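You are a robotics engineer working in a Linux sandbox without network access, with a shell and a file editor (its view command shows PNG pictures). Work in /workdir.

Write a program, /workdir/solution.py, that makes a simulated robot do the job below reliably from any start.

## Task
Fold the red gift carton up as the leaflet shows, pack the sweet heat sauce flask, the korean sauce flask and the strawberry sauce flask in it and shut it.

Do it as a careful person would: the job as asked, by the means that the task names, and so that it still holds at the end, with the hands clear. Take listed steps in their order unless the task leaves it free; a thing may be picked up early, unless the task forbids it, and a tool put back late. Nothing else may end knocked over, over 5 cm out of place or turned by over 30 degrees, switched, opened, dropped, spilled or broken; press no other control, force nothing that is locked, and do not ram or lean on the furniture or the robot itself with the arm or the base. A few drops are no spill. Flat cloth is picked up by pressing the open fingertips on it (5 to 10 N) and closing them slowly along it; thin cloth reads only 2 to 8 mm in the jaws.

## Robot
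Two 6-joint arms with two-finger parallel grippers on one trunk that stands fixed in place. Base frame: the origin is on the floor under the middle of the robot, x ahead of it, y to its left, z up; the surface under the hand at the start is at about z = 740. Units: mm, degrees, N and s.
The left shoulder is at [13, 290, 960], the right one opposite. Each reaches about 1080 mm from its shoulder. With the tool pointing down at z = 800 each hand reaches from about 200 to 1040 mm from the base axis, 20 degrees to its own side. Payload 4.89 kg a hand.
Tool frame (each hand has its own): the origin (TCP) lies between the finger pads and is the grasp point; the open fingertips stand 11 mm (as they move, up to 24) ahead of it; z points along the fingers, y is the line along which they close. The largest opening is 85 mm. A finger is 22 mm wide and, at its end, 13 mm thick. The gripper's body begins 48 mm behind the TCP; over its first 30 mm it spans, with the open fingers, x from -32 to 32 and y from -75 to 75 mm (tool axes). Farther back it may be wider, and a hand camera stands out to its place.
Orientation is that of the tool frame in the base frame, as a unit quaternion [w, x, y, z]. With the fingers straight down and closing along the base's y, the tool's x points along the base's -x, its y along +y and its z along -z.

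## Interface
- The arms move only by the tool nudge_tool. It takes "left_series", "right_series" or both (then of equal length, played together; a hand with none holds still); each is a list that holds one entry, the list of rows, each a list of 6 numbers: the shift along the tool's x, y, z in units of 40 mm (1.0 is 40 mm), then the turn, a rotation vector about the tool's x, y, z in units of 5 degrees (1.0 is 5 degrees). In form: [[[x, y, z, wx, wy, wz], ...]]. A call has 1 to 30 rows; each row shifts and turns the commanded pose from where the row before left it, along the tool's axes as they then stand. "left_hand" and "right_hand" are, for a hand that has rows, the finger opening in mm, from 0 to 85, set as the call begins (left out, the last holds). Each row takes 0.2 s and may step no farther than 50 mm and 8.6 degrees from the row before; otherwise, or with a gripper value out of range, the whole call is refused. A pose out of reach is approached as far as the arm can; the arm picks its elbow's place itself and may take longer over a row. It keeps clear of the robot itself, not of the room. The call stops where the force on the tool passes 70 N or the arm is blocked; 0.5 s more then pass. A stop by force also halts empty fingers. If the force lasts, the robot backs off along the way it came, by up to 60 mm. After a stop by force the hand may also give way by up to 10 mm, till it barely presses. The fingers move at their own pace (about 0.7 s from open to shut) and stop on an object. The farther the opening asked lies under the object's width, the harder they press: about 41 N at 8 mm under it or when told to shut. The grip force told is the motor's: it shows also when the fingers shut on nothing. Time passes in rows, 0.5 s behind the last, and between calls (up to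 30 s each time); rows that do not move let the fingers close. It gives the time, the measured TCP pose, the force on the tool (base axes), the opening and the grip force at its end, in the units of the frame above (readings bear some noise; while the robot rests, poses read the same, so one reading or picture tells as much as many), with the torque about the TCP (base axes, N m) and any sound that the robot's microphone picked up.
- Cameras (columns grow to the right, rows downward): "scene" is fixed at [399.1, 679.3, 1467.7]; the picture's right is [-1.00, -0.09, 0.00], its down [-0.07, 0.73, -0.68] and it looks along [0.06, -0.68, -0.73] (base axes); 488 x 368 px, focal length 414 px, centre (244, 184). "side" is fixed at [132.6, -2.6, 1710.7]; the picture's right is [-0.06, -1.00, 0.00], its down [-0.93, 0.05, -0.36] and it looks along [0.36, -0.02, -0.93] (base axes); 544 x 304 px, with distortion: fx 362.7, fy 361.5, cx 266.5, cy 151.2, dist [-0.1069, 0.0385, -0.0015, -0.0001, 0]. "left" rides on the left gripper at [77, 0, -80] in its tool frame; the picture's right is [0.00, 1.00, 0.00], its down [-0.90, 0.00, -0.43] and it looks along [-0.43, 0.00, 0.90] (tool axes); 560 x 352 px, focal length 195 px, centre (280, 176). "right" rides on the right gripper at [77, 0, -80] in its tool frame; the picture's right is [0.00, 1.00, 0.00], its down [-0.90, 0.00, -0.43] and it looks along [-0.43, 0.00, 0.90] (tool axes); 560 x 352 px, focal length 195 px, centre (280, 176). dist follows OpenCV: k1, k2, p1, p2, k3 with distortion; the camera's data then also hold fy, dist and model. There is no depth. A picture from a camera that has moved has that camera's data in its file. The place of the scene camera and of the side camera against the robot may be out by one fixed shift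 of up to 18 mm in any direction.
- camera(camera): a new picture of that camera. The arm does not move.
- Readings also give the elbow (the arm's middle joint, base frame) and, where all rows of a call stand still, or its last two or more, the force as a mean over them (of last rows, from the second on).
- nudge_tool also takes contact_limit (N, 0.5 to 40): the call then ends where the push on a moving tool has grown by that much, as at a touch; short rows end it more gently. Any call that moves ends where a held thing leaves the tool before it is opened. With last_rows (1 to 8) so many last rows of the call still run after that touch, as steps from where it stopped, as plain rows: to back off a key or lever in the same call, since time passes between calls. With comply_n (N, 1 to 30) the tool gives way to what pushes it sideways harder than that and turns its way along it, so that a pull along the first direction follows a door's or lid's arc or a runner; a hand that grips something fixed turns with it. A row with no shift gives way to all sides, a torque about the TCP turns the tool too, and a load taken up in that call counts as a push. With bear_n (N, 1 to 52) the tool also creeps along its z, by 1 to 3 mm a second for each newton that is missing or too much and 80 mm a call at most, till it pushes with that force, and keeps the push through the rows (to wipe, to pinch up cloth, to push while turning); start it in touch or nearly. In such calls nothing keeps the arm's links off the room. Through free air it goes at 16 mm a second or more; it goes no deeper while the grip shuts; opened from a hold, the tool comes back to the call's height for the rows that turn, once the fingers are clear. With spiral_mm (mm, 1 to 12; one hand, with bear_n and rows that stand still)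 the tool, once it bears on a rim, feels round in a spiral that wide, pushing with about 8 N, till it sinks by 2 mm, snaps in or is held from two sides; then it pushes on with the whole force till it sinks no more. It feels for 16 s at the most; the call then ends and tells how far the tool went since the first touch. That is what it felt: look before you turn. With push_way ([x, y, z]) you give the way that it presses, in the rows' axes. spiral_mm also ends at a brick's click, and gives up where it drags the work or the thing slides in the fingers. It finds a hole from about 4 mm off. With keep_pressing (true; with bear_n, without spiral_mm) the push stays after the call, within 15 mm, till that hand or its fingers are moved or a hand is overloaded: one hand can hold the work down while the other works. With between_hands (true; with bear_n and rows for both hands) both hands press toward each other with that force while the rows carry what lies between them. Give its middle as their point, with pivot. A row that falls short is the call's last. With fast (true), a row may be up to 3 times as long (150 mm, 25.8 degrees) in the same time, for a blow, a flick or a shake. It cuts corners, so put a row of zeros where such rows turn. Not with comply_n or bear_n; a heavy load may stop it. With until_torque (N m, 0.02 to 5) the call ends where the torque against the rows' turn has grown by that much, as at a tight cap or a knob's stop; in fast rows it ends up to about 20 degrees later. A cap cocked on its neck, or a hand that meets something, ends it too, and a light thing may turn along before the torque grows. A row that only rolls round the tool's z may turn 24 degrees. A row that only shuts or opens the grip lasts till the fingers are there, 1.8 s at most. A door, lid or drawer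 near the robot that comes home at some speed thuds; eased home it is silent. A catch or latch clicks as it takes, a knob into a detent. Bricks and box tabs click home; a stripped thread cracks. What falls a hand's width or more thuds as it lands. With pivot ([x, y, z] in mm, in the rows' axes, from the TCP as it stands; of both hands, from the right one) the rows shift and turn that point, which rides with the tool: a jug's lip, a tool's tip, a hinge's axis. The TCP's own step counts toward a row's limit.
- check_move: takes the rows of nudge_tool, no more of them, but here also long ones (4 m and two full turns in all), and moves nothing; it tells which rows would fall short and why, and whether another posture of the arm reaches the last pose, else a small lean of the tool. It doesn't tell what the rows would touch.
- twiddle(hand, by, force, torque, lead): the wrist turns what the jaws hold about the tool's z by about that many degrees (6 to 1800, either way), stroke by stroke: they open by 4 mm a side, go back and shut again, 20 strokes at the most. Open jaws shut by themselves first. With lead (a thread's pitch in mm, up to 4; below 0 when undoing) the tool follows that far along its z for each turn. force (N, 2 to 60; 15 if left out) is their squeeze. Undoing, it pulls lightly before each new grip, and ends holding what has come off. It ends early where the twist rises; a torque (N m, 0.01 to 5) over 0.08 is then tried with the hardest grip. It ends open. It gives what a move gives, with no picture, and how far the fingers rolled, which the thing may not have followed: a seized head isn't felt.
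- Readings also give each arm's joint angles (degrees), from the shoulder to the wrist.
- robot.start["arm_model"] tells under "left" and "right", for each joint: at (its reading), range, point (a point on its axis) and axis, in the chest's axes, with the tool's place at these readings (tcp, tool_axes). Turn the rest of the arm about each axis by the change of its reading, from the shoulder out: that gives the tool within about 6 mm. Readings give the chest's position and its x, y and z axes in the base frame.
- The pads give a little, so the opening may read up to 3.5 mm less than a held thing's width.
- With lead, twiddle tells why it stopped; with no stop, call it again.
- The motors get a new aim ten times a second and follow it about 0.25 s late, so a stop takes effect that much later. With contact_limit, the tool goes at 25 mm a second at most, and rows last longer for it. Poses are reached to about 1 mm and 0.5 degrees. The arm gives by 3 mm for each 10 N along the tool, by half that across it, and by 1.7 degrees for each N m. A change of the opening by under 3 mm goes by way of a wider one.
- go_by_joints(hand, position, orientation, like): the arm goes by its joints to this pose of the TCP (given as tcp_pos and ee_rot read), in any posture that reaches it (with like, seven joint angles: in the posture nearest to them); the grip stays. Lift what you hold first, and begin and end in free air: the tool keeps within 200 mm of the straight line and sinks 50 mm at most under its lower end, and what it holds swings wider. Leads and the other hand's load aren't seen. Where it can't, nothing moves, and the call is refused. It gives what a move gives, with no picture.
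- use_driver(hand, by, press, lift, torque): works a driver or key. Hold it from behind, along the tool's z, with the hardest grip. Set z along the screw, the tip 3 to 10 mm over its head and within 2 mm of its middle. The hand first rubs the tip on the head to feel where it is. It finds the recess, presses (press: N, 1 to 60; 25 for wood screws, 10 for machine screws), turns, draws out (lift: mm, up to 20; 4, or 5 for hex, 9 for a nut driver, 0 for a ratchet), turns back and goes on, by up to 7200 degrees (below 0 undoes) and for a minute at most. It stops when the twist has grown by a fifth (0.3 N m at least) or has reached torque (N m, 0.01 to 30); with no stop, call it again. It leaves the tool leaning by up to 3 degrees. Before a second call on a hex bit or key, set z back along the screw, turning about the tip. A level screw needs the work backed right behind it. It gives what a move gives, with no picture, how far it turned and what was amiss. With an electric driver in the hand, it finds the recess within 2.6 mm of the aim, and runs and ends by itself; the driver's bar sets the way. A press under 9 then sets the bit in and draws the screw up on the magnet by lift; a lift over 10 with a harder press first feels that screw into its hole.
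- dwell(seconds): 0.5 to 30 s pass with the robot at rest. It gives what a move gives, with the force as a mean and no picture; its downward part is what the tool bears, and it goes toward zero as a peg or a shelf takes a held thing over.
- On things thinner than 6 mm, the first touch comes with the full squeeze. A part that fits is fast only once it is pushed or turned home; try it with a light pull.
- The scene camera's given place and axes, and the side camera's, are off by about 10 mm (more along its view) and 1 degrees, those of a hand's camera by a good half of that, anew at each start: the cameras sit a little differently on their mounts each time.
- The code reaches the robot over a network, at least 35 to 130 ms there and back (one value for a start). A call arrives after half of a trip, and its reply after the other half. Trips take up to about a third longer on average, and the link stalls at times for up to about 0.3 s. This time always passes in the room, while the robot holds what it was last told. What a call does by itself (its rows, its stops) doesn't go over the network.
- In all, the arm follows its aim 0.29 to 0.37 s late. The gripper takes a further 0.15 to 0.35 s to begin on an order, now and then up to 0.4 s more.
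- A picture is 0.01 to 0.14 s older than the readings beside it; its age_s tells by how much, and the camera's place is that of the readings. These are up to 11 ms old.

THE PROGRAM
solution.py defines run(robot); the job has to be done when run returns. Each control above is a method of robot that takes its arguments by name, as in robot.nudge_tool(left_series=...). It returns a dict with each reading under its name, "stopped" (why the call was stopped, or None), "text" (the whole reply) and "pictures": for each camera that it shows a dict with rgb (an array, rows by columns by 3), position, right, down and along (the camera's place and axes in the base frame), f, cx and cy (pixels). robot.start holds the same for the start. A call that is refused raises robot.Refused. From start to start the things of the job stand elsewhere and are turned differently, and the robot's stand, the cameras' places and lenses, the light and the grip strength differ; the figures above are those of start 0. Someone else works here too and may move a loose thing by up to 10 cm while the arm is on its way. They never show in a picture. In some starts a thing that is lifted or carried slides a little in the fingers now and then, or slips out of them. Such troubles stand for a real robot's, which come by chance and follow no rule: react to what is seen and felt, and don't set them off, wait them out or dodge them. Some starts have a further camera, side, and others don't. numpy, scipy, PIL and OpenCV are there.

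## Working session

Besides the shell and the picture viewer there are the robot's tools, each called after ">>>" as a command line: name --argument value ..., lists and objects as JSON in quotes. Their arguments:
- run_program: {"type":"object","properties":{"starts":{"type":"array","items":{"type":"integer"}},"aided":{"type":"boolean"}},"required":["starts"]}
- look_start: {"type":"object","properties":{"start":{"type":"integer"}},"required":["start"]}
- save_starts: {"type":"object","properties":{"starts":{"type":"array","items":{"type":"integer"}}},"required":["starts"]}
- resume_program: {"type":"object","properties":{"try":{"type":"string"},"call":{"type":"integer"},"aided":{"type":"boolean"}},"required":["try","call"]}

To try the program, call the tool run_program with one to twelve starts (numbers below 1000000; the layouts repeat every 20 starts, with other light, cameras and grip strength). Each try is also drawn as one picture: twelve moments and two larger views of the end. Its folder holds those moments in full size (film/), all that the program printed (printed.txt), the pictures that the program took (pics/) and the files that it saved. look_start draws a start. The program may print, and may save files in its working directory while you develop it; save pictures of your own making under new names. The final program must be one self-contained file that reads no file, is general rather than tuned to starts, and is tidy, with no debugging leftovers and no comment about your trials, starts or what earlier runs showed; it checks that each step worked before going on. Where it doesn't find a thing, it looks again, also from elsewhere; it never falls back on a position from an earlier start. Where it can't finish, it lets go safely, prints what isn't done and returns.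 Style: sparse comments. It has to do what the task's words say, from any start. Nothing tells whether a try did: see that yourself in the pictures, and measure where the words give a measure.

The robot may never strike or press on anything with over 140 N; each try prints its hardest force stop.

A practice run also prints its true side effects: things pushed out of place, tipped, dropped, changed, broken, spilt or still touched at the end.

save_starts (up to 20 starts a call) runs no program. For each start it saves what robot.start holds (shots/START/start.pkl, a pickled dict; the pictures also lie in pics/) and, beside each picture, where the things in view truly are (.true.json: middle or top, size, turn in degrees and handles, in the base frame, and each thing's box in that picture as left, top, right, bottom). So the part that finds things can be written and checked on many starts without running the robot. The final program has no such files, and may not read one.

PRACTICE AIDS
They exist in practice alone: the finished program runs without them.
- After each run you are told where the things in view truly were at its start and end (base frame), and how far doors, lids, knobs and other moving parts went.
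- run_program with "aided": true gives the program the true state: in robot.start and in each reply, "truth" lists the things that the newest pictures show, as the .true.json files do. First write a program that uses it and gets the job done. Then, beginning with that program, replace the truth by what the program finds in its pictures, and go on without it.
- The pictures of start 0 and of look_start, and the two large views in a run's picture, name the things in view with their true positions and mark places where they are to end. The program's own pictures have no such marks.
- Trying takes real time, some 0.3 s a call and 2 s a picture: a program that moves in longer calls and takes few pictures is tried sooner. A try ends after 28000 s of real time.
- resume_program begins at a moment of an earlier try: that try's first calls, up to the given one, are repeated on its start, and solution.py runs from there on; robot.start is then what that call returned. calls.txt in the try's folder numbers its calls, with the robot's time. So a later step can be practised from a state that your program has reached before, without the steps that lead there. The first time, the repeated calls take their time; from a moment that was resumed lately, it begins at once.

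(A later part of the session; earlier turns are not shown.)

```bash
cd /workdir && cat core.py eyes.py
```

```text
import re
from collections import namedtuple
from contextlib import suppress
from functools import partial

import cv2
import numpy as np
from scipy.spatial.transform import Rotation as Rot

TABLE = 740.0
HAND = {-1: 'left', 1: 'right'}
L, R = -1, 1


def vec(*v):
    return np.array(v, float)


EX, EY, EZ = np.eye(3)
GIVE = vec(0.15, 0.15, 0.3)  # mm for each newton, along the tool's axes


def unit(v):
    v = np.asarray(v, float)
    return v / np.linalg.norm(v)


def turn(axis, deg):
    return Rot.from_rotvec(unit(axis) * np.radians(deg)).as_matrix()


def cos(deg):
    return np.cos(np.radians(deg))


def sin(deg):
    return np.sin(np.radians(deg))


def tan(deg):
    return np.tan(np.radians(deg))


def tool(xdir, lean=(0, 0, 0)):
    """Tool axes, fingers down; lean is how far the body stands off the tips per unit of height."""
    z = -unit(EZ + np.asarray(lean, float))
    x = unit(xdir - z * (z @ xdir))
    return np.c_[x, np.cross(z, x), z]


def reach(gap):
    """How far the fingertips stand ahead of the TCP."""
    return np.sqrt(57.5 ** 2 - (gap / 2 - 5.7) ** 2) - 33.1


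def steps(a, b, size):
    return np.linspace(a, b, 1 + max(1, int(np.ceil(abs(b - a) / size))))[1:]


def sweep(pose, size, *stations):
    """The poses from station to station, each station being pose's arguments."""
    pairs = zip(np.array(stations, float), np.array(stations[1:], float))
    return [pose(*(a + (b - a) * t)) for a, b in pairs for t in steps(0, 1, size / abs(b - a).max())]


class Failed(Exception):
    pass


class Arms:
    def __init__(self, robot):
        self.robot = robot
        self.now = dict(robot.start)
        self.gap = {s: 85.0 for s in HAND}
        self.pressing = {}
        self.clicks = 0

    def read(self, s, name):
        return np.array(self.now[HAND[s] + '_' + name], float)

    def pose(self, s):
        w, x, y, z = self.read(s, 'ee_rot')
        return self.read(s, 'tcp_pos'), Rot.from_quat([x, y, z, w]).as_matrix()

    def force(self, s):
        return self.read(s, 'mean force' if HAND[s] + '_mean force' in self.now else 'force')

    def take(self, reply):
        self.now = {k: v for k, v in self.now.items() if 'mean force' not in k}
        self.now.update(reply)
        self.clicks += 'click' in reply['text']
        return reply

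    def aim(self, s):
        """The pose that the arm is told to hold: the measured one, less what it gives under load."""
        p, M = self.pose(s)
        return p - M @ (M.T @ self.force(s) * GIVE), M

    @staticmethod
    def split(p0, M0, way, step, astep):
        out = []
        for p1, M1 in way:
            w = Rot.from_matrix(M0.T @ M1).as_rotvec()
            n = int(max(1, np.ceil(np.linalg.norm(p1 - p0) / step), np.ceil(np.degrees(np.linalg.norm(w)) / astep)))
            out += [(p0 + (p1 - p0) * i / n, M0 @ Rot.from_rotvec(w * i / n).as_matrix()) for i in range(1, n + 1)]
            p0, M0 = p1, M1
        return out

    @staticmethod
    def rows(p0, M0, poses):
        out = []
        for p, M in poses:
            w = np.degrees(Rot.from_matrix(M0.T @ M).as_rotvec())
            out.append([float(v) for v in np.r_[M0.T @ (p - p0) / 40, w / 5]])
            p0, M0 = p, M
        return out

    def play(self, ways, gaps=None, step=42, astep=7.5, wait=0, still=0, loaded=False, **options):
        """Takes each hand of ways through its TCP poses, with rows at rest before (wait) and after (still)."""
        loaded = loaded or 'bear_n' in options
        at = {s: self.pose(s) if loaded else self.aim(s) for s in ways}
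        poses = {s: [at[s]] * wait + self.split(*at[s], ways[s] or [at[s]], step, astep) for s in ways}
        n = max(map(len, poses.values())) + still
        poses = {s: (poses[s] + poses[s][-1:] * n)[:n] for s in ways}
        self.gap.update(gaps or {})
        done = calls = 0
        while done < n:
            self.keep_hold(ways)
            size = int(np.ceil((n - done) / np.ceil((n - done) / 24)))
            args = dict(options)
            for s in ways:
                origin = at[s] if loaded else self.aim(s)
                part = poses[s][done:done + size]
                args[HAND[s] + '_series'] = [self.rows(*origin, self.split(*origin, part[:1], 49, 8.5) + part[1:])]
                at[s] = part[-1]
                if not calls and s in (gaps or {}):
                    args[HAND[s] + '_hand'] = float(gaps[s])
            series = [v[0] for k, v in args.items() if k.endswith('_series')]
            for rows in series:
                rows += [[0.0] * 6] * (max(map(len, series)) - len(rows))
            reply = self.take(self.robot.nudge_tool(**args))
            calls += 1
            if 'out of reach' in reply['text']:
                raise Failed('a hand cannot reach its place')
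            stop = reply['stopped'] or ''
            if calls < 12 and ('left the tool' in stop or any('(%s hand)' % HAND[s] in stop for s in HAND if s not in ways)):
                row = re.search(r'row (\d+)', stop)
                done += min(size - 1, max(0, int(row.group(1)) - 2)) if row else 0
                at = {s: self.pose(s) for s in ways}
            elif stop:
                break
            else:
                done += size
        return reply


def arc(x, y, r, a, b):
    return [(x + r * cos(t), y + r * sin(t)) for t in np.linspace(a, b, 7)]


def whole(half):
    return half + [(-x, y) for x, y in half[::-1]]


def blank():
    """The flat carton's panels: name, parent, a point of the crease, the way the panel runs from it, outline."""
    panels = [('floor', None, (0, 0), (0, 1), whole([(83.3, -51.5), (83.3, 51.5)])),
              ('front', 'floor', (0, -51.5), (0, -1), whole(arc(0, -122.5, 11, 90, 0) + [(80, -122.5), (80, -51.5)])),
              ('back', 'floor', (0, 51.5), (0, 1), whole([(80, 51.5), (80, 122.5)])),
              ('lid', 'back', (0, 122.5), (0, 1), whole([(72, 122.5), (72, 222.2)])),
              ('flap', 'lid', (0, 222.2), (0, 1), whole([(66.5, 222.2)] + arc(46.5, 267, 20, 0, 90)))]
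    ear = [(80, 54), (127, 54), (127, 105), (101, 120.5), (80, 120.5)]
    wing = [(72, 124), (85, 128), (100, 137), (115, 149.5), (134, 168), (134, 193), (72, 215)]
    for s, side in HAND.items():
        for name, parent, x, outline in (
                ('front ear', 'front', 80, [(u, -v) for u, v in ear]), ('back ear', 'back', 80, ear), ('wing', 'lid', 72, wing),
                ('outer', 'floor', 83.3, [(83.3, -52.5), (154.1, -52.5), (154.1, 52.5), (83.3, 52.5)]),
                ('top', side + ' outer', 154.1, [(154.1, -49), (161.1, -49), (161.1, 49), (154.1, 49)]),
                ('inner', side + ' top', 161.1, [(161.1, -48.7), (229.5, -46), (229.5, 46), (161.1, 48.7)])):
            panels.append((side + ' ' + name, parent, (s * x, 0), (s, 0), [(s * u, v) for u, v in outline]))
    return panels


class Shape:
    """The carton's state is x, y, yaw and then the angle of each crease."""

    def __init__(self):
        names, parents, points, ways, outlines = zip(*blank())
        self.index = {name: k + 2 for k, name in enumerate(names) if k}
        self.parents = [name and names.index(name) for name in parents]
        self.points = np.c_[points, np.full(len(names), 1.5)]
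        self.hinges = np.cross(np.c_[ways, np.zeros(len(names))], EZ)
        self.carries = np.eye(len(names))
        rim = []
        for k, outline in enumerate(outlines):
            if k:
                self.carries[k] += self.carries[self.parents[k]]
            corners = np.c_[outline, np.full(len(outline), 1.5)]
            ahead = np.roll(corners, -1, 0)
            sense = np.sign(np.cross(corners, ahead)[:, 2].sum())
            for a, b in zip(corners, ahead):
                n = max(1, round(np.linalg.norm(b - a) / 5))
                rim += [np.r_[a + (b - a) * i / n, unit(b - a), sense * np.cross(unit(b - a), EZ), k, i] for i in range(n)]
        rim = np.array(rim)
        self.rim, self.along, self.out = rim[:, :3], rim[:, 3:6], rim[:, 6:9]
        self.panel, self.straight = rim[:, 9].astype(int), rim[:, 10] > 0

    def fold(self, q):
        """Each panel's turn and shift from the flat blank to the base frame."""
        turns = Rot.from_rotvec(self.hinges * np.radians(q[2:, None])).as_matrix()
        A, b = [turn(EZ, q[2])], [vec(q[0], q[1], TABLE)]
        for k, j in list(enumerate(self.parents))[1:]:
            b.append(b[j] + A[j] @ (self.points[k] - turns[k] @ self.points[k]))
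            A.append(A[j] @ turns[k])
        return np.array(A), np.array(b)

    def inside(self, q, inset=5):
        A, b = self.fold(q)
        return (each(A[self.panel], self.rim - self.out * inset) + b[self.panel])[self.straight]


def each(A, v):
    return np.einsum('nij,nj->ni', A, v)


def sample(image, uv):
    uv = (uv - 0.5).astype(np.float32)
    return cv2.remap(image, uv[..., 0], uv[..., 1], cv2.INTER_LINEAR, borderValue=0)


def morph(mask, how, size):
    return cv2.morphologyEx(mask.astype(np.uint8), how, np.ones((size, size), np.uint8)) > 0


class View:
    """A hand camera's picture. mount corrects the camera's given place and axes, wood is the table's hue in it."""

    def __init__(self, s, picture, mount, wood):
        self.s, self.picture, self.mount = s, picture, mount
        self.f, self.middle = picture['f'], vec(picture['cx'], picture['cy'])
        self.rgb = cv2.GaussianBlur(picture['rgb'].astype(np.float32), (0, 0), 0.6)
        self.size = self.rgb.shape[1::-1]
        self.tint = tint = -np.diff(np.log(self.rgb + 6), axis=2) - np.float32(wood)
        self.red = morph(tint[..., 0] > 0.36, cv2.MORPH_OPEN, 2)
        self.wood = (abs(tint[..., 0] - 0.04) < 0.14) & (abs(tint[..., 1] - 0.03) < 0.13) & (self.rgb[..., 0] > 40)
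        dark = (self.rgb[..., 0] < 48) & ~self.red
        self.open = morph(np.pad(~morph(dark, cv2.MORPH_OPEN, 6)[1:-1, 1:-1], 1), cv2.MORPH_ERODE, 11)
        self.contrast = self.rgb[..., 0] - self.rgb[..., 1] * np.exp(wood[0] + 0.1)

    def place(self):
        axes = np.array([self.picture[k] for k in ('right', 'down', 'along')], float)
        return self.picture['position'] + self.mount[:3] @ axes, Rot.from_rotvec(np.radians(-self.mount[3:])).as_matrix() @ axes

    def pixels(self, points):
        """Where points lie in the picture, and in the camera's own frame."""
        origin, axes = self.place()
        c = (points - origin) @ axes.T
        return self.middle + self.f * c[..., :2] / np.maximum(c[..., 2:], 1), c

    def lookup(self, image, points):
        uv, c = self.pixels(points)
        u, v = np.moveaxis(np.floor(uv).astype(int), -1, 0)
        seen = (c[..., 2] > 10) & (u >= 0) & (u < self.size[0]) & (v >= 0) & (v < self.size[1])
        return image[v * seen, u * seen] * seen

    def cast(self, uv, height):
        origin, axes = self.place()
        rays = np.c_[(uv - self.middle) / self.f, np.ones(len(uv))] @ axes
        return origin + rays * (TABLE + height - origin[2]) / rays[:, 2:]


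Fit = namedtuple('Fit', 'q doubt share score')


class Eyes:
    """Fits the folded carton's outline to the edges of the red in the hand cameras' pictures."""

    def __init__(self):
        self.shape = Shape()
        self.mounts = np.zeros((2, 6))
        self.wood = {s: vec(0.2, 0.24) for s in HAND}

    def view(self, s, picture):
        return View(s, picture, self.mounts[int(s > 0)], self.wood[s])

    def learn_wood(self, views, q):
        """Takes the table's hue in each camera from round the flat blank."""
        around = self.shape.inside(q, -25)
        for s in HAND:
            tints = [view.tint[tuple(view.pixels(around)[0][view.lookup(view.open & ~view.red, around)].astype(int).T[::-1])]
                     for view in views if view.s == s]
            if sum(map(len, tints)) > 20:
                self.wood[s] = self.wood[s] + np.median(np.concatenate(tints), axis=0)
        return [self.view(view.s, view.picture) for view in views]

    def outline(self, view, A, b):
        """The carton's faces as the camera sees them: their rims' points and pixels, and the area that they cover."""
        shape = self.shape
        facing = np.sign(((view.place()[0] - b) * A[:, :, 2]).sum(1) - 1.5)
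        P = each(A[shape.panel], shape.rim + np.outer(facing[shape.panel] * 1.5, EZ)) + b[shape.panel]
        uv, c = view.pixels(P)
        cover = np.zeros(view.size[::-1], np.uint8)
        for k in range(len(A)):
            corners = uv[(shape.panel == k) & (c[:, 2] > 12)]
            if len(corners) > 2:
                cv2.fillPoly(cover, [np.round((corners - 0.5) * 8).astype(np.int32)], 1, shift=3)
        return P, uv, c, cover

    def edges(self, view, q, span):
        """For points of the outline: how far the red's edge lies off, its slopes by state and mount, its spread."""
        shape = self.shape
        A, b = shape.fold(q)
        P, uv, c, cover = self.outline(view, A, b)
        along, out = (view.pixels(P + each(A[shape.panel], d) * 0.5)[0] - uv for d in (shape.along, shape.out))
        n = along[:, ::-1] * (1, -1) / (np.linalg.norm(along, axis=1, keepdims=True) + 1e-9)
        n *= np.sign((n * out).sum(1, keepdims=True))
        scale = view.f / np.maximum(c[:, 2], 1)
        probes = uv[:, None] + n[:, None] * np.stack([scale * 0 + 2, scale + 3, 3 * scale + 4], 1)[..., None]
        use = shape.straight & (c[:, 2] > 25) & (abs(uv - view.middle) < view.middle - 4).all(1)
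        use &= (sample(cover, probes) == 0).all(1) & (sample(cover, (uv - 3 * n)[None])[0] > 0)
        use &= sample(view.open.astype(np.uint8), uv[None])[0] > 0
        if not use.any():
            return np.zeros(0), np.zeros((0, len(q) + 6)), np.zeros(0)
        P, uv, c, n, scale, panel = P[use], uv[use], c[use], n[use], scale[use], shape.panel[use]

        far = int(min(60, span * scale.max() + 2))
        t = np.arange(-far - 4, far + 5)
        line = uv[:, None] + n[:, None] * t[:, None]
        red, level, clear = (sample(image.astype(np.float32), line) for image in (view.red, view.contrast, view.open))
        step = sum(red[:, 4 - i:len(t) - 4 - i] - red[:, 4 + i:len(t) - 4 + i] for i in (1, 2, 3, 4)) / 4
        step *= (clear[:, 4:-4] > 0.5) & (abs(t[4:-4]) <= span * scale[:, None] + 2)
        best = np.argmax(step - 0.2 * abs(t[4:-4]) / far, 1)
        rows = np.arange(len(uv))[:, None]
        near = best[:, None] + np.arange(1, 8)
        drop = np.maximum(level[rows, near - 1] - level[rows, near + 1], 0) ** 2 + 1e-6
        off = np.where(step[rows[:, 0], best] > 0.6, (drop * t[near]).sum(1) / drop.sum(1), np.inf)

        by_camera = scale[:, None] * np.c_[n, -(n * c[:, :2]).sum(1) / c[:, 2]]
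        by_place = by_camera @ view.place()[1]
        axes, points = each(A, shape.hinges), each(A, shape.points) + b
        axes[0] = EZ
        by_crease = (np.cross(axes, P[:, None] - points) * by_place[:, None]).sum(2) * shape.carries[panel]
        slopes = np.c_[by_place[:, :2], np.radians(by_crease), -by_camera, np.radians(np.cross(by_camera, c))]
        return off, slopes, np.hypot(0.6, 0.5 * scale)

    def fit(self, views, guess, doubt, calibrate=False):
        """The likeliest state near guess; with calibrate, the cameras' mounts are fitted along."""
        q, size = guess.copy(), len(guess)
        prior = np.r_[doubt, np.tile((6, 6, 6, 0.7, 0.7, 0.7), 2) if calibrate else np.full(12, 1e-4)] ** -2.0
        for span in (16, 11, 7, 4.5, 3, 2, 1.5, 1.5):
            H, g = np.diag(prior), prior * np.r_[guess - q, -self.mounts.ravel() * calibrate]
            hits = total = 0
            for view in views:
                off, slopes, spread = self.edges(view, q, span)
                hits, total = hits + np.sum(abs(off) < 3.5 * spread), total + len(off)
                found = np.isfinite(off)
                off, slopes, spread = off[found], slopes[found], spread[found]
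                w = 1 / (1 + (off / spread / span) ** 2) ** 2 / (2.5 * spread) ** 2
                part = np.r_[:size, size + 6 * (view.s > 0) + np.arange(6)]
                H[np.ix_(part, part)] += slopes.T @ (slopes * w[:, None])
                g[part] += slopes.T @ (w * off)
            change = np.linalg.solve(H, g)
            q += change[:size]
            self.mounts += change[size:].reshape(2, 6) * calibrate
        return Fit(q, np.sqrt(np.diag(np.linalg.inv(H)))[:size], hits / (total + 5), 2 * hits - total)

    def search(self, views, q, far, yaws, pitch):
        """The place within far of the state's own where most of the carton falls on red."""
        ticks = np.arange(-far, far + 1, pitch)
        shifts = np.stack(np.meshgrid(ticks, ticks, [0]), -1).reshape(-1, 1, 3)
        best = -np.inf, q
        for yaw in yaws:
            turned = q + np.eye(len(q))[2] * yaw
            points = self.shape.inside(turned)[::7] + shifts
            score = sum(view.lookup(view.red * 1 - view.wood, points).sum(1) for view in views)
            if score.max() > best[0]:
                turned[:2] += shifts[score.argmax(), 0, :2]
                best = score.max(), turned
        return best[1]
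```

```bash
cd /workdir && cat flask.py table.py hands.py
```

```text
FLASKS = 'sweet heat', 'korean', 'strawberry'


def find_flask(view, name, middle, far, top=21):
    """The middle and the yaw of the named flask within far of middle, or None."""
    white = np.sqrt(np.maximum(view.rgb[..., 1] - np.maximum(view.rgb[..., 0] - view.rgb[..., 1], 0), 25))
    layers = np.dstack([white, view.tint + np.float32((0.17, 0.2)), np.ones_like(white)])

    def grid(length, width, pitch):
        return np.meshgrid(*(pitch * np.arange(-(d // pitch), d // pitch + 1) for d in (length, width)))

    def match(middle, far, yaw, pitch):
        x, y = grid(53, 28, pitch)
        body = (x > -49) & (np.hypot(np.maximum(x - 14, 0), np.maximum(abs(y) - 7, 0)) < 18) | (abs(x - 39) < 10) & (abs(y) < 7)
        label = (abs(x + 11) < 30) & (abs(y + 6.5) < 14.5)
        text, plain = (np.float32((abs(x + 11) < 20) & (abs(y - v) < 4)) for v in (-0.5, -12.5))
        paint = np.float32(body & ~label)
        look = cv2.GaussianBlur(label - 0.6 * text - 0.7 * paint, (0, 0), 1.5 / pitch)
        x, y = grid(53 + far, 28 + far, pitch)
        places = vec(*middle[:2], TABLE + top) + np.stack([x, y, 0 * x], -1) @ turn(EZ, yaw).T
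        uv, c = view.pixels(places)
        uv[c[..., 2] < 10] = -9
        white, *others = cv2.split(sample(layers, uv))
        u, v, seen = (cv2.matchTemplate(layer, paint / paint.sum(), cv2.TM_CCORR) for layer in others)
        kind = np.where(u < 0.25, 1, np.where(v < -0.15 * u, 2, 0))
        score = cv2.matchTemplate(white, look, cv2.TM_CCOEFF_NORMED) * (seen > 0.9) * (kind == FLASKS.index(name))
        score *= cv2.matchTemplate(white, plain / plain.sum() - text / text.sum(), cv2.TM_CCORR) > 0.3
        i, j = np.unravel_index(score.argmax(), score.shape)
        return places[i + len(look) // 2, j + len(look.T) // 2], yaw, score[i, j]

    rough = sorted((match(middle, far, yaw, 2.5) for yaw in range(0, 360, 10)), key=lambda m: -m[2])[:5]
    best = max((match(place, 6, yaw + d, 1) for place, yaw, _ in rough for d in np.arange(-6, 7, 1.5)), key=lambda m: m[2])
    return best[:2] if best[2] > 0.66 else None


class Table:
    """The free top of the table, as seen while the blank lay flat, and the places on it where the arms can work."""
    CELL, CORNER = 5, vec(100, -700)

    def __init__(self, views, shape, q):
        x, y = self.CORNER[:, None, None] + self.CELL * np.mgrid[:220, :340]
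        cells = np.stack([x, y, np.full(x.shape, TABLE)], -1)
        free = np.any([morph(view.lookup(view.wood, cells), cv2.MORPH_OPEN, 4) for view in views], 0).astype(np.uint8)
        points = self.cell(shape.inside(q, -8)[:, :2])[:, ::-1].astype(np.int32).copy()
        for k in range(len(shape.parents)):
            cv2.fillConvexPoly(free, cv2.convexHull(points[shape.panel[shape.straight] == k]), 1)
        free = morph(morph(free, cv2.MORPH_CLOSE, 3), cv2.MORPH_OPEN, 5)
        parts = cv2.connectedComponents(free.astype(np.uint8), connectivity=4)[1]
        free = parts == parts[tuple(self.cell(q[:2]))]
        strip = np.where(free, x, np.nan)[:, (y[0] > 150) & (y[0] < 450) & free.any(0)]
        self.front, self.back = np.median(np.nanmin(strip, 0)), np.median(np.nanmax(strip, 0))
        free &= x <= self.back
        self.things = self.distance(free | (x < self.front + 30))
        self.tall = self.distance(free | (x < self.back - 255))
        self.outline = cv2.convexHull(np.float32(shape.rim[:, :2]))[:, 0]
        self.outline = np.r_[self.outline, shape.rim[::8, :2]]

    def cell(self, points):
        return np.clip(np.round((points - self.CORNER) / self.CELL).astype(int), 0, (219, 339))

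    def distance(self, free):
        outside, inside = (cv2.distanceTransform(m.astype(np.uint8), cv2.DIST_L2, 5) for m in (free, ~free))
        return (outside - inside) * self.CELL

    def room(self, field, points, poses):
        """How far points of the carton's frame keep from the things of field, for each pose."""
        x, y, yaw = np.moveaxis(poses, -1, 0)[..., None]
        u, v = np.transpose(points)
        cells = self.cell(np.stack([x + u * cos(yaw) - v * sin(yaw), y + u * sin(yaw) + v * cos(yaw)], -1))
        return field[cells[..., 0], cells[..., 1]].min(-1)

    def cramp(self, poses, flat):
        """By how much a pose misses what raising the back wall (flat) or the other walls needs, in mm."""
        x, y, yaw = np.moveaxis(poses, -1, 0)
        if flat:
            body = np.r_[self.outline, [(80, 310)]]
            limits = [x + np.interp(yaw, (-90, -75, -60, -45), (424, 412, 376, 318)) - self.back, x - 560, 400 - x, y - 380,
                      y - 230 - 1.3 * (x - 400) - 3.5 * (yaw + 90), 4 * (-92 - yaw), 4 * (yaw + 55), self.front + 140 - x]
        else:
            body = np.r_[self.outline[self.outline[:, 1] < 53], [(255, 15), (255, -15), (-255, 0)]]
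            arm = (325, 45), (275, 70), (225, 88), (175, 120), (125, 120), (75, 120)
            limits = [x + 335 - self.back, 490 - x, x - 590, y + 0.75 * (x - 515) + 2 * (yaw + 84) - 375, y - 330 - 5.5 * (yaw + 92),
                      4 * (-94 - yaw), 4 * (yaw + 78), self.front + 152 - x, 170 - y, -self.room(self.tall, arm, poses)]
        return np.max(limits + [10 - self.room(self.things, body, poses)], 0)

    def goal(self, flat, near):
        poses = np.mgrid[400:591:8, 170:381:8, -92:-55:2.0].reshape(3, -1).T
        return poses[np.argmin(np.maximum(self.cramp(poses, flat), -22) + 0.03 * self.apart(poses, near))]

    @staticmethod
    def apart(a, b):
        return np.linalg.norm((a - b) * (1, 1, 4), axis=-1)

    def way(self, start, goal):
        """The pose to slide the flat blank to next: the goal, or one from which the goal has a free way."""
        def rub(a, b):
            poses = a + (b - a) * np.linspace(0.1, 1, 10)[:, None, None]
            return np.maximum(enough - self.room(self.things, self.outline, poses), self.front + 130 - poses[..., 0]).max(0).clip(0)

        enough = min(14, self.room(self.things, self.outline, np.array([start, goal])).min() - 3)
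        stops = np.mgrid[380:701:20, 170:431:20, 0:0.8:0.25].reshape(3, -1).T
        stops[:, 2] = start[2] + (goal[2] - start[2]) * stops[:, 2]
        stops = stops[self.apart(stops, start) > 30]
        cost = np.maximum(rub(start, stops), rub(stops, goal)) + 0.02 * (self.apart(start, stops) + self.apart(stops, goal))
        return goal if rub(start, goal[None])[0] + 0.02 * self.apart(start, goal) < cost.min() + 4 else stops[cost.argmin()]


def wall_way(deg):
    return vec(0, cos(deg), sin(deg))


class Hands(Arms):
    """Works in the carton's frame: origin under the middle of the floor, x to the right, y toward the lid."""

    def __init__(self, robot):
        super().__init__(robot)
        self.eyes = Eyes()
        self.index = self.eyes.shape.index
        self.q, self.doubt, self.drift = np.zeros((3, 3 + len(self.index)))
        self.table = self.views = None

    @property
    def O(self):
        return vec(*self.q[:2], TABLE)

    @property
    def C(self):
        return turn(EZ, self.q[2])

    def picture(self, s):
        return self.eyes.view(s, self.take(self.robot.camera(camera=HAND[s]))['pictures'][HAND[s]])

    def angle(self, name):
        return self.q[self.index[name]]

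    def expect(self, angles, doubt=7, drift=2.5):
        for name, deg in angles.items():
            k = self.index[name]
            self.q[k], self.doubt[k], self.drift[k] = deg, doubt, drift

    def look(self, *others, shift=3):
        """Measures the carton; others are sets of angles that it may have instead. Returns how much of it matches."""
        self.views = views = [self.picture(s) for s in HAND]
        doubt = np.hypot(self.doubt, np.r_[shift, shift, shift / 3, self.drift[3:] + 0.2])
        best = self.eyes.fit(views, self.q, doubt)
        if best.share < 0.65:
            moved = self.eyes.search(views, self.q, 112, range(-36, 37, 6), 8)
            best = max(best, self.eyes.fit(views, moved, np.maximum(doubt, np.r_[8, 8, 4, 0 * doubt[3:]])), key=lambda fit: fit.score)
        for angles in others:
            q, wide = np.r_[best.q[:3], self.q[3:]], doubt.copy()
            for name, deg in angles.items():
                q[self.index[name]], wide[self.index[name]] = deg, 10
            other = self.eyes.fit(views, q, wide)
            if other.score > best.score + 12:
                best = other
        if best.share > 0.5:
            self.q, self.doubt = best.q, np.minimum(best.doubt, 8)
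        return best.share

    def confirm(self, name, low, high, *instead):
        """Whether a crease is seen to stand within these bounds, rather than at one of the angles instead."""
        return self.look(*({name: deg} for deg in instead)) > 0.5 and low <= self.angle(name) <= high

    def world(self, tip, M, gap):
        return self.O + self.C @ (tip - M[:, 2] * reach(gap)), self.C @ M

    def local(self, p):
        return self.C.T @ (p - self.O)

    def axes(self, s):
        return self.C.T @ self.pose(s)[1]

    def opening(self, s):
        return float(self.read(s, 'finger_gap'))

    def tip(self, s):
        p, M = self.pose(s)
        return self.local(p + M[:, 2] * reach(self.opening(s)))

    def felt(self, s):
        return self.C.T @ self.force(s)

    def go(self, s, way, gap=None, **options):
        """Takes the middle of the fingertips along way, a list of (place, tool axes)."""
        g = self.opening(s) if gap is None else gap
        if 'push_way' in options:
            options['push_way'] = [float(v) for v in self.axes(s).T @ unit(options['push_way'])]
        return self.play({s: [self.world(p, M, g) for p, M in way]}, None if gap is None else {s: gap}, **options)

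    def shift(self, s, d, **options):
        return self.go(s, [(self.tip(s) + d, self.axes(s))], **options)

    def grip(self, s, gap, rows=3):
        self.play({s: []}, {s: gap}, still=rows)
        return self.opening(s)

    def on_card(self, s):
        return 1.5 < self.opening(s) < 6

    def route(self, s, tip, M, gap, height):
        """TCP poses up to height, over to the place and down to it; the wrist rolls by way of its middle."""
        def parts(A):
            lean = Rot.align_vectors([A[:, 2]], [-EZ])[0]
            x = lean.inv().apply(A[:, 0])
            least = 50 if s == R else -10
            return np.r_[lean.as_rotvec(), (np.degrees(np.arctan2(x[1], x[0])) - least) % 360 + least]

        (p0, M0), (p1, M1) = self.pose(s), self.world(tip, M, gap)
        a, b = (np.r_[p[:2], max(p[2], TABLE + height + 20)] for p in (p0, p1))
        u, v = parts(M0), parts(M1)
        n = max(np.linalg.norm(b - a) / 44, np.hypot(v[3] - u[3], np.degrees(np.linalg.norm(v[:3] - u[:3]))) / 7, 1)
        way = [(a, M0)] if a[2] > p0[2] + 1 else []
        for t in steps(0, 1, 1 / n):
            w = u + (v - u) * t
            way.append((a + (b - a) * t, Rot.from_rotvec(w[:3]).as_matrix() @ tool(vec(cos(w[3]), sin(w[3]), 0))))
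        return way + ([(p1, M1)] if b[2] > p1[2] + 1 else [])

    def travel(self, places, height=110, late=None):
        """Takes each hand of places, {hand: (tips, axes, opening)}, there through free air."""
        for s in set(self.pressing) & set(places):
            self.lift(s)
        ways = {s: self.route(s, *place, height) for s, place in places.items()}
        if late:
            ways[late] = [self.pose(late)] * 5 + ways[late]
        if self.play(ways, {s: place[2] for s, place in places.items()}, step=46, astep=8)['stopped']:
            raise Failed('a hand met something on its way')

    def approach(self, places, height=110, late=None):
        """Travels and looks, and follows the carton where it has been moved meanwhile."""
        for _ in range(3):
            self.travel(places, height, late)
            before = self.q[:3].copy()
            self.look()
            if Table.apart(before, self.q[:3]) < 14:
                return

    def hold_down(self, s, force=40, level=3):
        tip, M = self.tip(s), self.axes(s)
        tip[2] = level + 1 + 11 * abs(M[2, 0])
        self.go(s, [(tip, M)])
        self.press(s, force)

    def press(self, s, force):
        """Leaves the hand bearing down by the arm's own give."""
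        for _ in range(5):
            lack = force - self.felt(s)[2]
            if abs(lack) < 0.15 * force:
                self.pressing[s] = force
                return
            p, M = self.pose(s)
            self.play({s: [(p - M @ (M[2] * lack * GIVE), M)]}, step=4, still=2, loaded=True)
        raise Failed('a hand cannot hold the carton down')

    def keep_hold(self, moving):
        for s in set(self.pressing) - set(moving):
            if self.felt(s)[2] < self.pressing[s] / 2:
                self.press(s, self.pressing.pop(s))

    def lift(self, s):
        rise = 14 + 0.3 * self.pressing.pop(s, 0)
        self.go(s, [(self.tip(s) + EZ * rise, self.axes(s))], self.gap[s] and self.gap[s] + 5, loaded=True)

    @staticmethod
    def behind(hinge, u, n, length, r, M, half=13):
        """The middle of a fingertip that bears, r from its hinge, on a panel that runs along u and faces n."""
        corners = np.array([M @ vec(x, y, 0) for x in (-11, 11) for y in (-half, half)])
        depth = corners @ n
        w = np.exp((depth.min() - depth) / 2)
        corner = w @ corners / w.sum()
        up = -M[:, 2]
        clear = max(0, -(length - r) * (up @ n) / (up @ u)) if up @ u > 0.3 else 0
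        return hinge + u * (r - corner @ u) + n * (1.5 + clear - depth.min())

    def raise_edge(self, s, edge, out, lengths, M):
        """Presses the fingers' side on a flat panel's cut end and swings it up by friction."""
        def way(deg):
            return out * cos(deg) + EZ * sin(deg)

        push = 13
        start = edge + out * 17
        parts = (0, 0.6, 1.3, 2, 3, 4, 5.5, 7, 9, 11, 13, 15, 17, 20), np.arange(20, 45, 3), np.arange(44, 60, 3)
        for _ in range(3):
            self.go(s, [(start + EZ * 4, M)])
            self.go(s, [(start - EZ * 6, M)], contact_limit=3, step=1.5)
            for _ in range(5):
                self.go(s, [], still=4, bear_n=push, push_way=-out)
                if self.felt(s) @ out > 4:
                    break
            for part, length in zip(parts, lengths):
                p, A = self.tip(s) - length * way(part[0]), self.axes(s)
                along = way((part[0] + part[-1]) / 2)
                self.go(s, [(p + length * way(t), A) for t in part[1:]], wait=3 * (part[0] == 0), bear_n=push, push_way=-along)
                slipped = part[0] == 0 and self.felt(s) @ along < 4
                if slipped:
                    break
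            self.go(s, [(self.tip(s) + out * 6 + EZ * 4, M), (start + out * 8 + EZ * self.tip(s)[2], M)])
            if not slipped:
                return
            self.look()
        raise Failed('an edge does not come up')
```

```bash
cd /workdir && cat job.py
```

```text
class Walls(Hands):
    """Folds the blank into an open box."""

    def survey(self):
        views = []
        for x, z, roll in ((560, 1020, 0), (400, 1000, 20), (470, 1060, -25), (640, 1080, 25)):
            ways = {s: [(vec(x, 110 - s * 215, z), turn(EZ, s * roll) @ tool(-EX))] for s in HAND}
            self.play(ways, {s: 85 for s in HAND})
            views += [self.picture(s) for s in HAND]
            if len(views) > 2:
                q = self.eyes.search(views[-2:], np.r_[500, 200, self.q[2:]], 280, range(-230, 130, 8), 14)
                self.eyes.mounts[:] = 0
                fit = self.eyes.fit(views, q, np.r_[20, 20, 6, self.q[3:] + 0.01], calibrate=True)
                if fit.share > 0.75 and fit.score > 200:
                    self.q = fit.q
                    self.table = Table(self.eyes.learn_wood(views, fit.q), self.eyes.shape, fit.q)
                    return
        raise Failed('the flat carton is not to be seen')

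    def calibrate(self):
        views = []
        for k in range(3):
            self.approach({s: (vec(s * 150, 30 * k, 130), tool((-EY, s * EX, s * EX + EY)[k]), 85) for s in HAND}, 100)
            views += self.views
        self.q = self.eyes.fit(views, self.q, np.r_[10, 10, 3, 0 * self.q[3:] + 0.01], calibrate=True).q

    def drag(self, goal, flat):
        """Slides the blank by pressing on it with both hands, at spots that suit both arms."""
        start = self.q[:3].copy()
        goal = start + (goal - start) * min(1, 54 / max(1, abs(goal[2] - start[2])))
        end = goal + (goal - start) * min(0.12, 12 / Table.apart(goal, start))

        def frame(t):
            x, y, yaw = start + (end - start) * t
            return vec(x, y, TABLE), turn(EZ, yaw)

        def strain(pair):
            worst = 0
            for origin, C in map(frame, (0, 0.5, 1)):
                at = {s: origin + C @ p for s, p in pair.items()}
                far = [np.hypot(at[s][0] - 60, at[s][1] + 420 * s) for s in HAND]
                edge = self.table.front + 25 - min(at[s][0] for s in HAND)
                worst = max(worst, 400 - min(far), max(far) - 840, 220 - at[L][1] + at[R][1], edge)
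            return worst

        spots = [vec(s * u, v, 0) for u, v in ((138, 0), (100, -85), (100, 85), (50, 170), (0, -90), (0, 0)) for s in HAND]
        spots = min(({L: p, R: q} for p in spots for q in spots), key=strain) if flat else {s: s * EX * 138 for s in HAND}
        M = tool(-EX)
        self.travel({s: (spots[s] + EZ * 30, self.C.T @ M, 0) for s in HAND})
        self.look()
        if Table.apart(start, self.q[:3]) > 20:
            return
        self.play({s: [self.world(spots[s] + EZ * 4.5, self.C.T @ M, 0)] for s in HAND})
        self.play({s: [] for s in HAND}, still=5, bear_n=15)
        held = {s: self.local(self.pose(s)[0]) for s in HAND}
        far = max(np.linalg.norm(frame(1)[0] + frame(1)[1] @ held[s] - self.pose(s)[0]) for s in HAND)
        way = [frame(t) for t in steps(0, 1, 5 / far)]
        self.play({s: [(origin + C @ held[s], self.pose(s)[1]) for origin, C in way] for s in HAND}, loaded=True)
        self.play({s: [(self.pose(s)[0] + EZ * 90, M)] for s in HAND}, loaded=True)
        self.q[:3] = goal
        self.look(shift=12)

    def bring(self, flat):
        """Slides the blank to where there is room to raise the back wall (flat) or the other walls."""
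        table = self.table
        goal = table.goal(False, vec(515, 250, -86))
        if flat:
            goal = table.goal(True, goal)
        for tries in range(8):
            if table.cramp(self.q[:3], flat) < max(-4, table.cramp(goal, flat) + 6) + 2 * tries:
                return
            self.drag(table.way(self.q[:3], goal) if flat else goal, flat)
        raise Failed('the carton does not slide to a free place')

    @staticmethod
    def over(s, x, gap, lean, y=0):
        return vec(s * x, y, 20), tool(s * EX, s * EX * tan(lean)), gap

    def hold_side(self, s, height=130):
        tip, M, gap = self.over(s, 141, 64, 30)
        self.travel({s: (tip, M, min(gap, self.gap[s]))}, height)
        if self.gap[s] < gap:
            self.go(s, [(tip, M)], gap, still=2)
        self.hold_down(s)

    def pinch_flap(self):
        for _ in range(3):
            if self.angle('flap') < 15:
                M = tool(-EY, -EY * tan(1))
                self.approach({R: self.over(R, 10, 0, 25, 10), L: (vec(0, 304, 15), M, 0)})
                self.hold_down(R, 42)
                self.raise_edge(L, vec(0, 287, 0), EY, (64.5, 62, 62), M)
                self.expect({'flap': 28})
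            M = tool(-EX, EY * tan(20))
            self.travel({L: (vec(0, 261.5, 19) - M[:, 2] * 35, M, 50), R: self.over(R, 141, 0, 30)}, 60)
            self.hold_side(R, 10)
            if self.confirm('flap', 15, 60, 0):
                self.go(L, [(vec(0, 261.5, 19), M), (vec(0, 235.2, 37.2), M)], step=12)
                self.grip(L, 0)
                if self.on_card(L):
                    return
                self.go(L, [(self.tip(L) - M[:, 2] * 40, M)], 50, wait=3)
        raise Failed('the tuck flap cannot be gripped')

    def back_wall(self):
        """Raises the back wall by the lid, whose own crease is bent backward so that it stays out of the way."""
        root = vec(0, 51.5, 1.5)

        def axes(deg):
            return tool(-EX, EY * tan(90 - deg))

        def by_flap(chain, flap, r=29):
            return root + 170.7 * wall_way(chain) + r * wall_way(flap), axes(flap)

        def at(wall, lid, d=92):
            return root + 71 * wall_way(wall) + d * wall_way(lid), axes(lid)

        self.bring(True)
        self.calibrate()
        self.bring(True)
        self.pinch_flap()
        self.go(L, [by_flap(t, np.interp(t, (50, 112, 130), (70, 112, 114))) for t in steps(2, 130, 6)])
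        self.go(L, [by_flap(t, np.interp(t, (64, 112, 130), (83, 112, 114))) for t in steps(130, 64, 6)])
        self.go(L, [by_flap(64, 83, -5)], 26, wait=3, step=12)
        self.go(L, [at(63, 66)], 0, still=3)
        if not self.on_card(L):
            raise Failed('the lid has left the fingers')
        self.go(L, sweep(at, 6, (63, 66), (66, 66), (72, 45), (90, 50), (125, 70), (153, 84)))
        self.go(L, [], still=16, bear_n=52)
        self.go(L, sweep(at, 6, (160, 84), (135, 66), (85, 50)))
        p, M = at(85, 56, 182)
        self.go(L, [at(85, 50, 110), (p, M), (p - EX * 100, M)], 40, wait=2, step=30)
        self.expect({'back': 85, 'lid': -40, 'flap': 2, 'left back ear': -39, 'right back ear': -39})
        if not self.confirm('back', 68, 105, 60):
            raise Failed('the back wall does not stand')

    def front_wall(self):
        def at(deg):
            A = tool(-EY, vec(0.2, -np.interp(deg, (60, 120, 170), (0.2, 0.12, 0.1)), 0))
            hinge = vec(-28, -51.5, 1.5)
            return self.behind(hinge, vec(0, -cos(deg), sin(deg)), vec(0, -sin(deg), -cos(deg)), 71, 56, A), A

        def on_edge(deg):
            return vec(-34, -51.5 - 71 * cos(deg), 5.5 + 71 * sin(deg)), tool(-EY, EX * 0.2)

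        self.bring(False)
        for _ in range(3):
            if self.angle('front') < 15:
                M = tool(-EY, EY * tan(1))
                self.travel({L: self.over(L, 42, 44, 40, -2)})
                self.approach({R: (vec(-30, -139.5, 15), M, 0)}, 90)
                self.hold_down(L, 42)
                self.raise_edge(R, vec(-30, -122.5, 0), -EY, (71, 69, 69), M)
                self.expect({'front': 30})
                self.hold_side(L, 10)
            if self.confirm('front', 15, 110, 0):
                first = self.angle('front') - 8
                p, A = at(first)
                self.go(R, [(p - EY * 20 + EZ * 30, A), (p - EY * 20, A)] + [at(t) for t in steps(first, 126, 8)])
                self.go(R, [on_edge(t) for t in (133, 138, 143, 148, 153)], step=8)
                self.go(R, [], still=16, bear_n=45, push_way=-EZ)
                self.go(R, [on_edge(t) for t in (150, 143, 138, 133)], step=8)
                self.go(R, [at(t) for t in steps(126, 78, 7)])
                self.shift(R, -EY * 15)
                self.expect({'front': 92, 'left front ear': -40, 'right front ear': -40})
                if self.confirm('front', 78, 110, 65, 35):
                    return
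        raise Failed('the front wall does not stand')

    @staticmethod
    def fork(s, f, deg, lean=8, r=33, off=0, out=0, slant=0):
        """Fingertips astride the ear of side s on the back (f = 1) or front (f = -1) wall, which leans outward."""
        up, inward = vec(0, f * sin(lean), cos(lean)), vec(0, -f * cos(lean), sin(lean))
        u, v = (s * EX * cos(a) + inward * sin(a) for a in (deg, max(deg, -15)))
        z = -up * cos(slant) - v * sin(slant)
        x = f * (v * cos(slant) - up * sin(slant))
        h = 43 - 7 * min(slant / 30, 1)
        return vec(80 * s, 51.5 * f, 1.5) + u * r + up * h - inward * off - z * out, np.c_[x, np.cross(z, x), z]

    def ear(self, s, f):
        """Swings an ear in between the loosely shut fingers, and far beyond its place, since it springs back."""
        def at(deg, **more):
            slant = np.interp(deg, (10, 80), (46, 0)) if f > 0 else 0
            r = np.interp(deg, (10, 80, 105, 135), (28, 32, 32, 41))
            p, M = self.fork(s, f, deg, np.interp(deg, (100, 150), (8, 4)), r, slant=slant, **more)
            return p, turn(EX, np.interp(deg, (90, 135), (0, 16)) * (f > 0)) @ M

        name = HAND[s] + (' back ear' if f > 0 else ' front ear')
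        for _ in range(3):
            first = self.angle(name)
            if first > 10:
                self.approach({s: (*at(first, out=45), 34)}, 150)
                self.go(s, [at(first)], step=20)
            elif f > 0:
                first = 0
                self.approach({s: (*at(0, off=18, out=55), 56)}, 150)
                self.go(s, [at(0, off=18)], step=20)
                self.go(s, [at(0, off=2)], 30, step=8)
            else:
                first = -15
                self.approach({s: (*at(-36, out=40), 50)}, 85)
                self.go(s, [at(-36), at(-15)], step=20)
            self.go(s, [at(first)], 6, still=2)
            self.go(s, [at(t) for t in steps(first, 154, 7)])
            self.go(s, [at(t) for t in steps(154, 86, 7)] + [at(86, out=20), at(86, out=42)], 10)
            self.expect({name: 78})
            if self.confirm(name, 60, 110, 45, 10, -35):
                return
        raise Failed('the %s does not stay in' % name)

    def ears(self):
        self.travel({R: self.over(R, 141, 64, 30)})
        for s in (L, R):
            self.hold_side(-s, 10 if s == L else 130)
            self.ear(s, 1)
            self.ear(s, -1)

    def under(self, s, gap, root, bend, lean):
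        """Where the outer finger bears on the inner wall, with the outer wall and the fold above it at these angles."""
        def u(deg):
            return s * EX * cos(deg) + EZ * sin(deg)

        A = tool(-EY, s * EX * tan(lean))
        hinge = s * EX * 83.3 + EZ * 1.5 + 70.8 * u(root) + 7 * u(root + bend / 4)
        p = self.behind(hinge, u(root + bend), u(root + bend - 90), 68, 45, A, 6.5 if gap else 13)
        return p + (u(-lean) * (gap / 2 + 6.5) if gap else 0), A

    def swing(self, s, gap, *stations):
        self.go(s, sweep(partial(self.under, s, gap), 7, *stations), step=18)

    @staticmethod
    def floor(s):
        return vec(s * 30, 0, 20), tool(-EY, s * EX * 0.25), 0

    def outer_wall(self, s):
        out = s * EX
        outer, top, inner = (HAND[s] + part for part in (' outer', ' top', ' inner'))
        for _ in range(3):
            if self.angle(inner) < 15:
                M = tool(out, -out * tan(1))
                self.approach({-s: self.floor(-s), s: (out * 246.5 + EZ * 15, M, 28)}, 100 if s == L else 150, -s)
                self.hold_down(-s, 42)
                self.raise_edge(s, out * 229.5, out, (75, 67, 66), M)
                self.expect({inner: 27})
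            root = max(0, self.angle(outer) - 3)
            p, A = self.under(s, 0, root, 22, 35)
            p[2] = max(p[2], 11)
            self.travel({s: (p + out * 25, A, 0)}, 60)
            if self.confirm(inner, 15, 70, 0):
                self.go(s, [(p, A)], step=15)
                self.swing(s, 0, (root, 22, 35), (root + 14, 48, 35), (44, 58, 22), (86, 60, 26), (44, 30, 22))
                self.shift(s, out * 25 + EZ * 10)
                self.expect({outer: 36, inner: 27})
                self.expect({top: 2}, 1, 0.5)
                if self.confirm(outer, 24, 60, 15, 0):
                    return
        raise Failed('the %s wall does not come up' % outer)

    def outer_walls(self):
        for s in (L, R):
            self.outer_wall(s)

    def roll(self, s):
        """Stands the outer wall up and rolls the inner one over the ears, until it lies in the fingers' fork."""
        def rest():
            return self.angle(side + ' outer') + 4, self.angle(side + ' top') + self.angle(side + ' inner') - 3, 22

        out, side = s * EX, HAND[s]
        p, A = self.under(s, 66, *rest())
        self.approach({s: (p + out * 24, A, 24)}, 150)
        p, A = self.under(s, 66, *rest())
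        self.go(s, [(p + out * 24, A)], 66, still=1)
        self.go(s, [(p, A)], step=18)
        self.swing(s, 66, rest(), (55, 56, 22), (86, 68, 26), (90, 92, 20))
        self.go(s, [(out * 63 + EZ * 60, tool(-EY, out * tan(16)))], 48, step=6)
        self.expect({side + ' outer': 89, side + ' top': 11, side + ' inner': 95, side + ' back ear': 90, side + ' front ear': 90}, 3)

    def seat(self, f):
        """Stands the back or front wall upright by its left ear, so that its ears lie low under the side's fold."""
        self.approach({L: (*self.fork(L, f, 80, 12, 30, out=42), 30)}, 85)
        self.go(L, [self.fork(L, f, 80, 12, 30)], step=20)
        self.go(L, [self.fork(L, f, 88, 12, 30)], 0, still=2)
        self.go(L, [self.fork(L, f, 88, lean, 30) for lean in steps(12, -14, 1.6)], contact_limit=6)
        hinge, back = vec(0, 51.5 * f, 1.5), turn(EX, -7.5 if f > 0 else 5)
        self.go(L, [(hinge + back @ (self.tip(L) - hinge), back @ self.axes(L))], astep=2)
        self.go(L, [(self.tip(L) + EZ * h, self.axes(L)) for h in (3, 45)], 26, wait=3, step=22)
        self.expect({'back': 84} if f > 0 else {'front': 87}, 5)
        self.look()

    def tuck(self, s):
        out, M = s * EX, tool(-EY)
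        self.clicks = 0
        self.go(s, [(out * 62 + EZ * 36, M)], step=6)
        for gap in (36, 24, 16):
            self.go(s, [(out * (87 - gap / 2) + EZ * 34, M)], gap, still=1)
        self.go(s, [(out * 79.5 + EZ * 24 + EY * 22, tool(-EY, -EY * tan(25)))], step=6)

    def bear(self, s, gap, force):
        for _ in range(3):
            self.go(s, [], gap, still=6, bear_n=force, keep_pressing=True, push_way=-EZ)
            if self.felt(s)[2] > 0.7 * force or self.clicks:
                break

    def latch(self, s):
        """Bears on the fold with the palm while the fingers sweep the tab over its slot."""
        side = HAND[s]
        for force in (20, 28, 14, 35):
            for gap, f in ((17, force), (10, 46), (4, force), (13, 48)):
                if not self.clicks:
                    self.bear(s, gap, f)
            if not self.clicks:
                self.go(s, [(self.tip(s) + EZ * 3, self.axes(s))], 17, wait=1, still=1)
        if not self.clicks:
            raise Failed('the %s tab does not click home' % side)
        self.expect({side + ' outer': 90, side + ' top': 93, side + ' inner': 86, side + ' back ear': 89, side + ' front ear': 89}, 0.5, 0)

    def unpress(self, s):
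        self.go(s, [(self.tip(s) + EZ * 6, self.axes(s))], 36, wait=3, still=1)
        self.go(s, [(s * EX * 76 + EZ * 100 - EY * 12, self.axes(s))], step=20)
        self.travel({s: self.park(s)}, 150)

    def park(self, s):
        return vec(s * 235, -20, 170), tool(-EY), self.gap[s]

    def slide(self, goal):
        """Slides the box along the table by the wall that the right hand holds."""
        tip, M = self.tip(R) + EZ * 2, self.axes(R)
        self.go(R, [(tip, M)], still=1)
        self.q[:3] = goal
        self.go(R, [(tip, M)], step=12, astep=2)

    def inner_walls(self):
        self.roll(R)
        self.seat(1)
        self.seat(-1)
        self.travel({L: self.floor(L)}, 85)
        self.hold_down(L)
        self.tuck(R)
        self.latch(R)
        self.bear(R, 0, 35)
        self.roll(L)
        self.tuck(L)
        self.latch(L)
        self.unpress(L)
        self.look()
        self.slide(vec(525, 235, -88))
        self.unpress(R)
        self.look(*({side + ' outer': 55, side + ' top': 30, side + ' inner': 70} for side in HAND.values()), shift=6)
        if min(self.angle(side + ' outer') for side in HAND.values()) < 80:
            raise Failed('a side wall has sprung open')
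```

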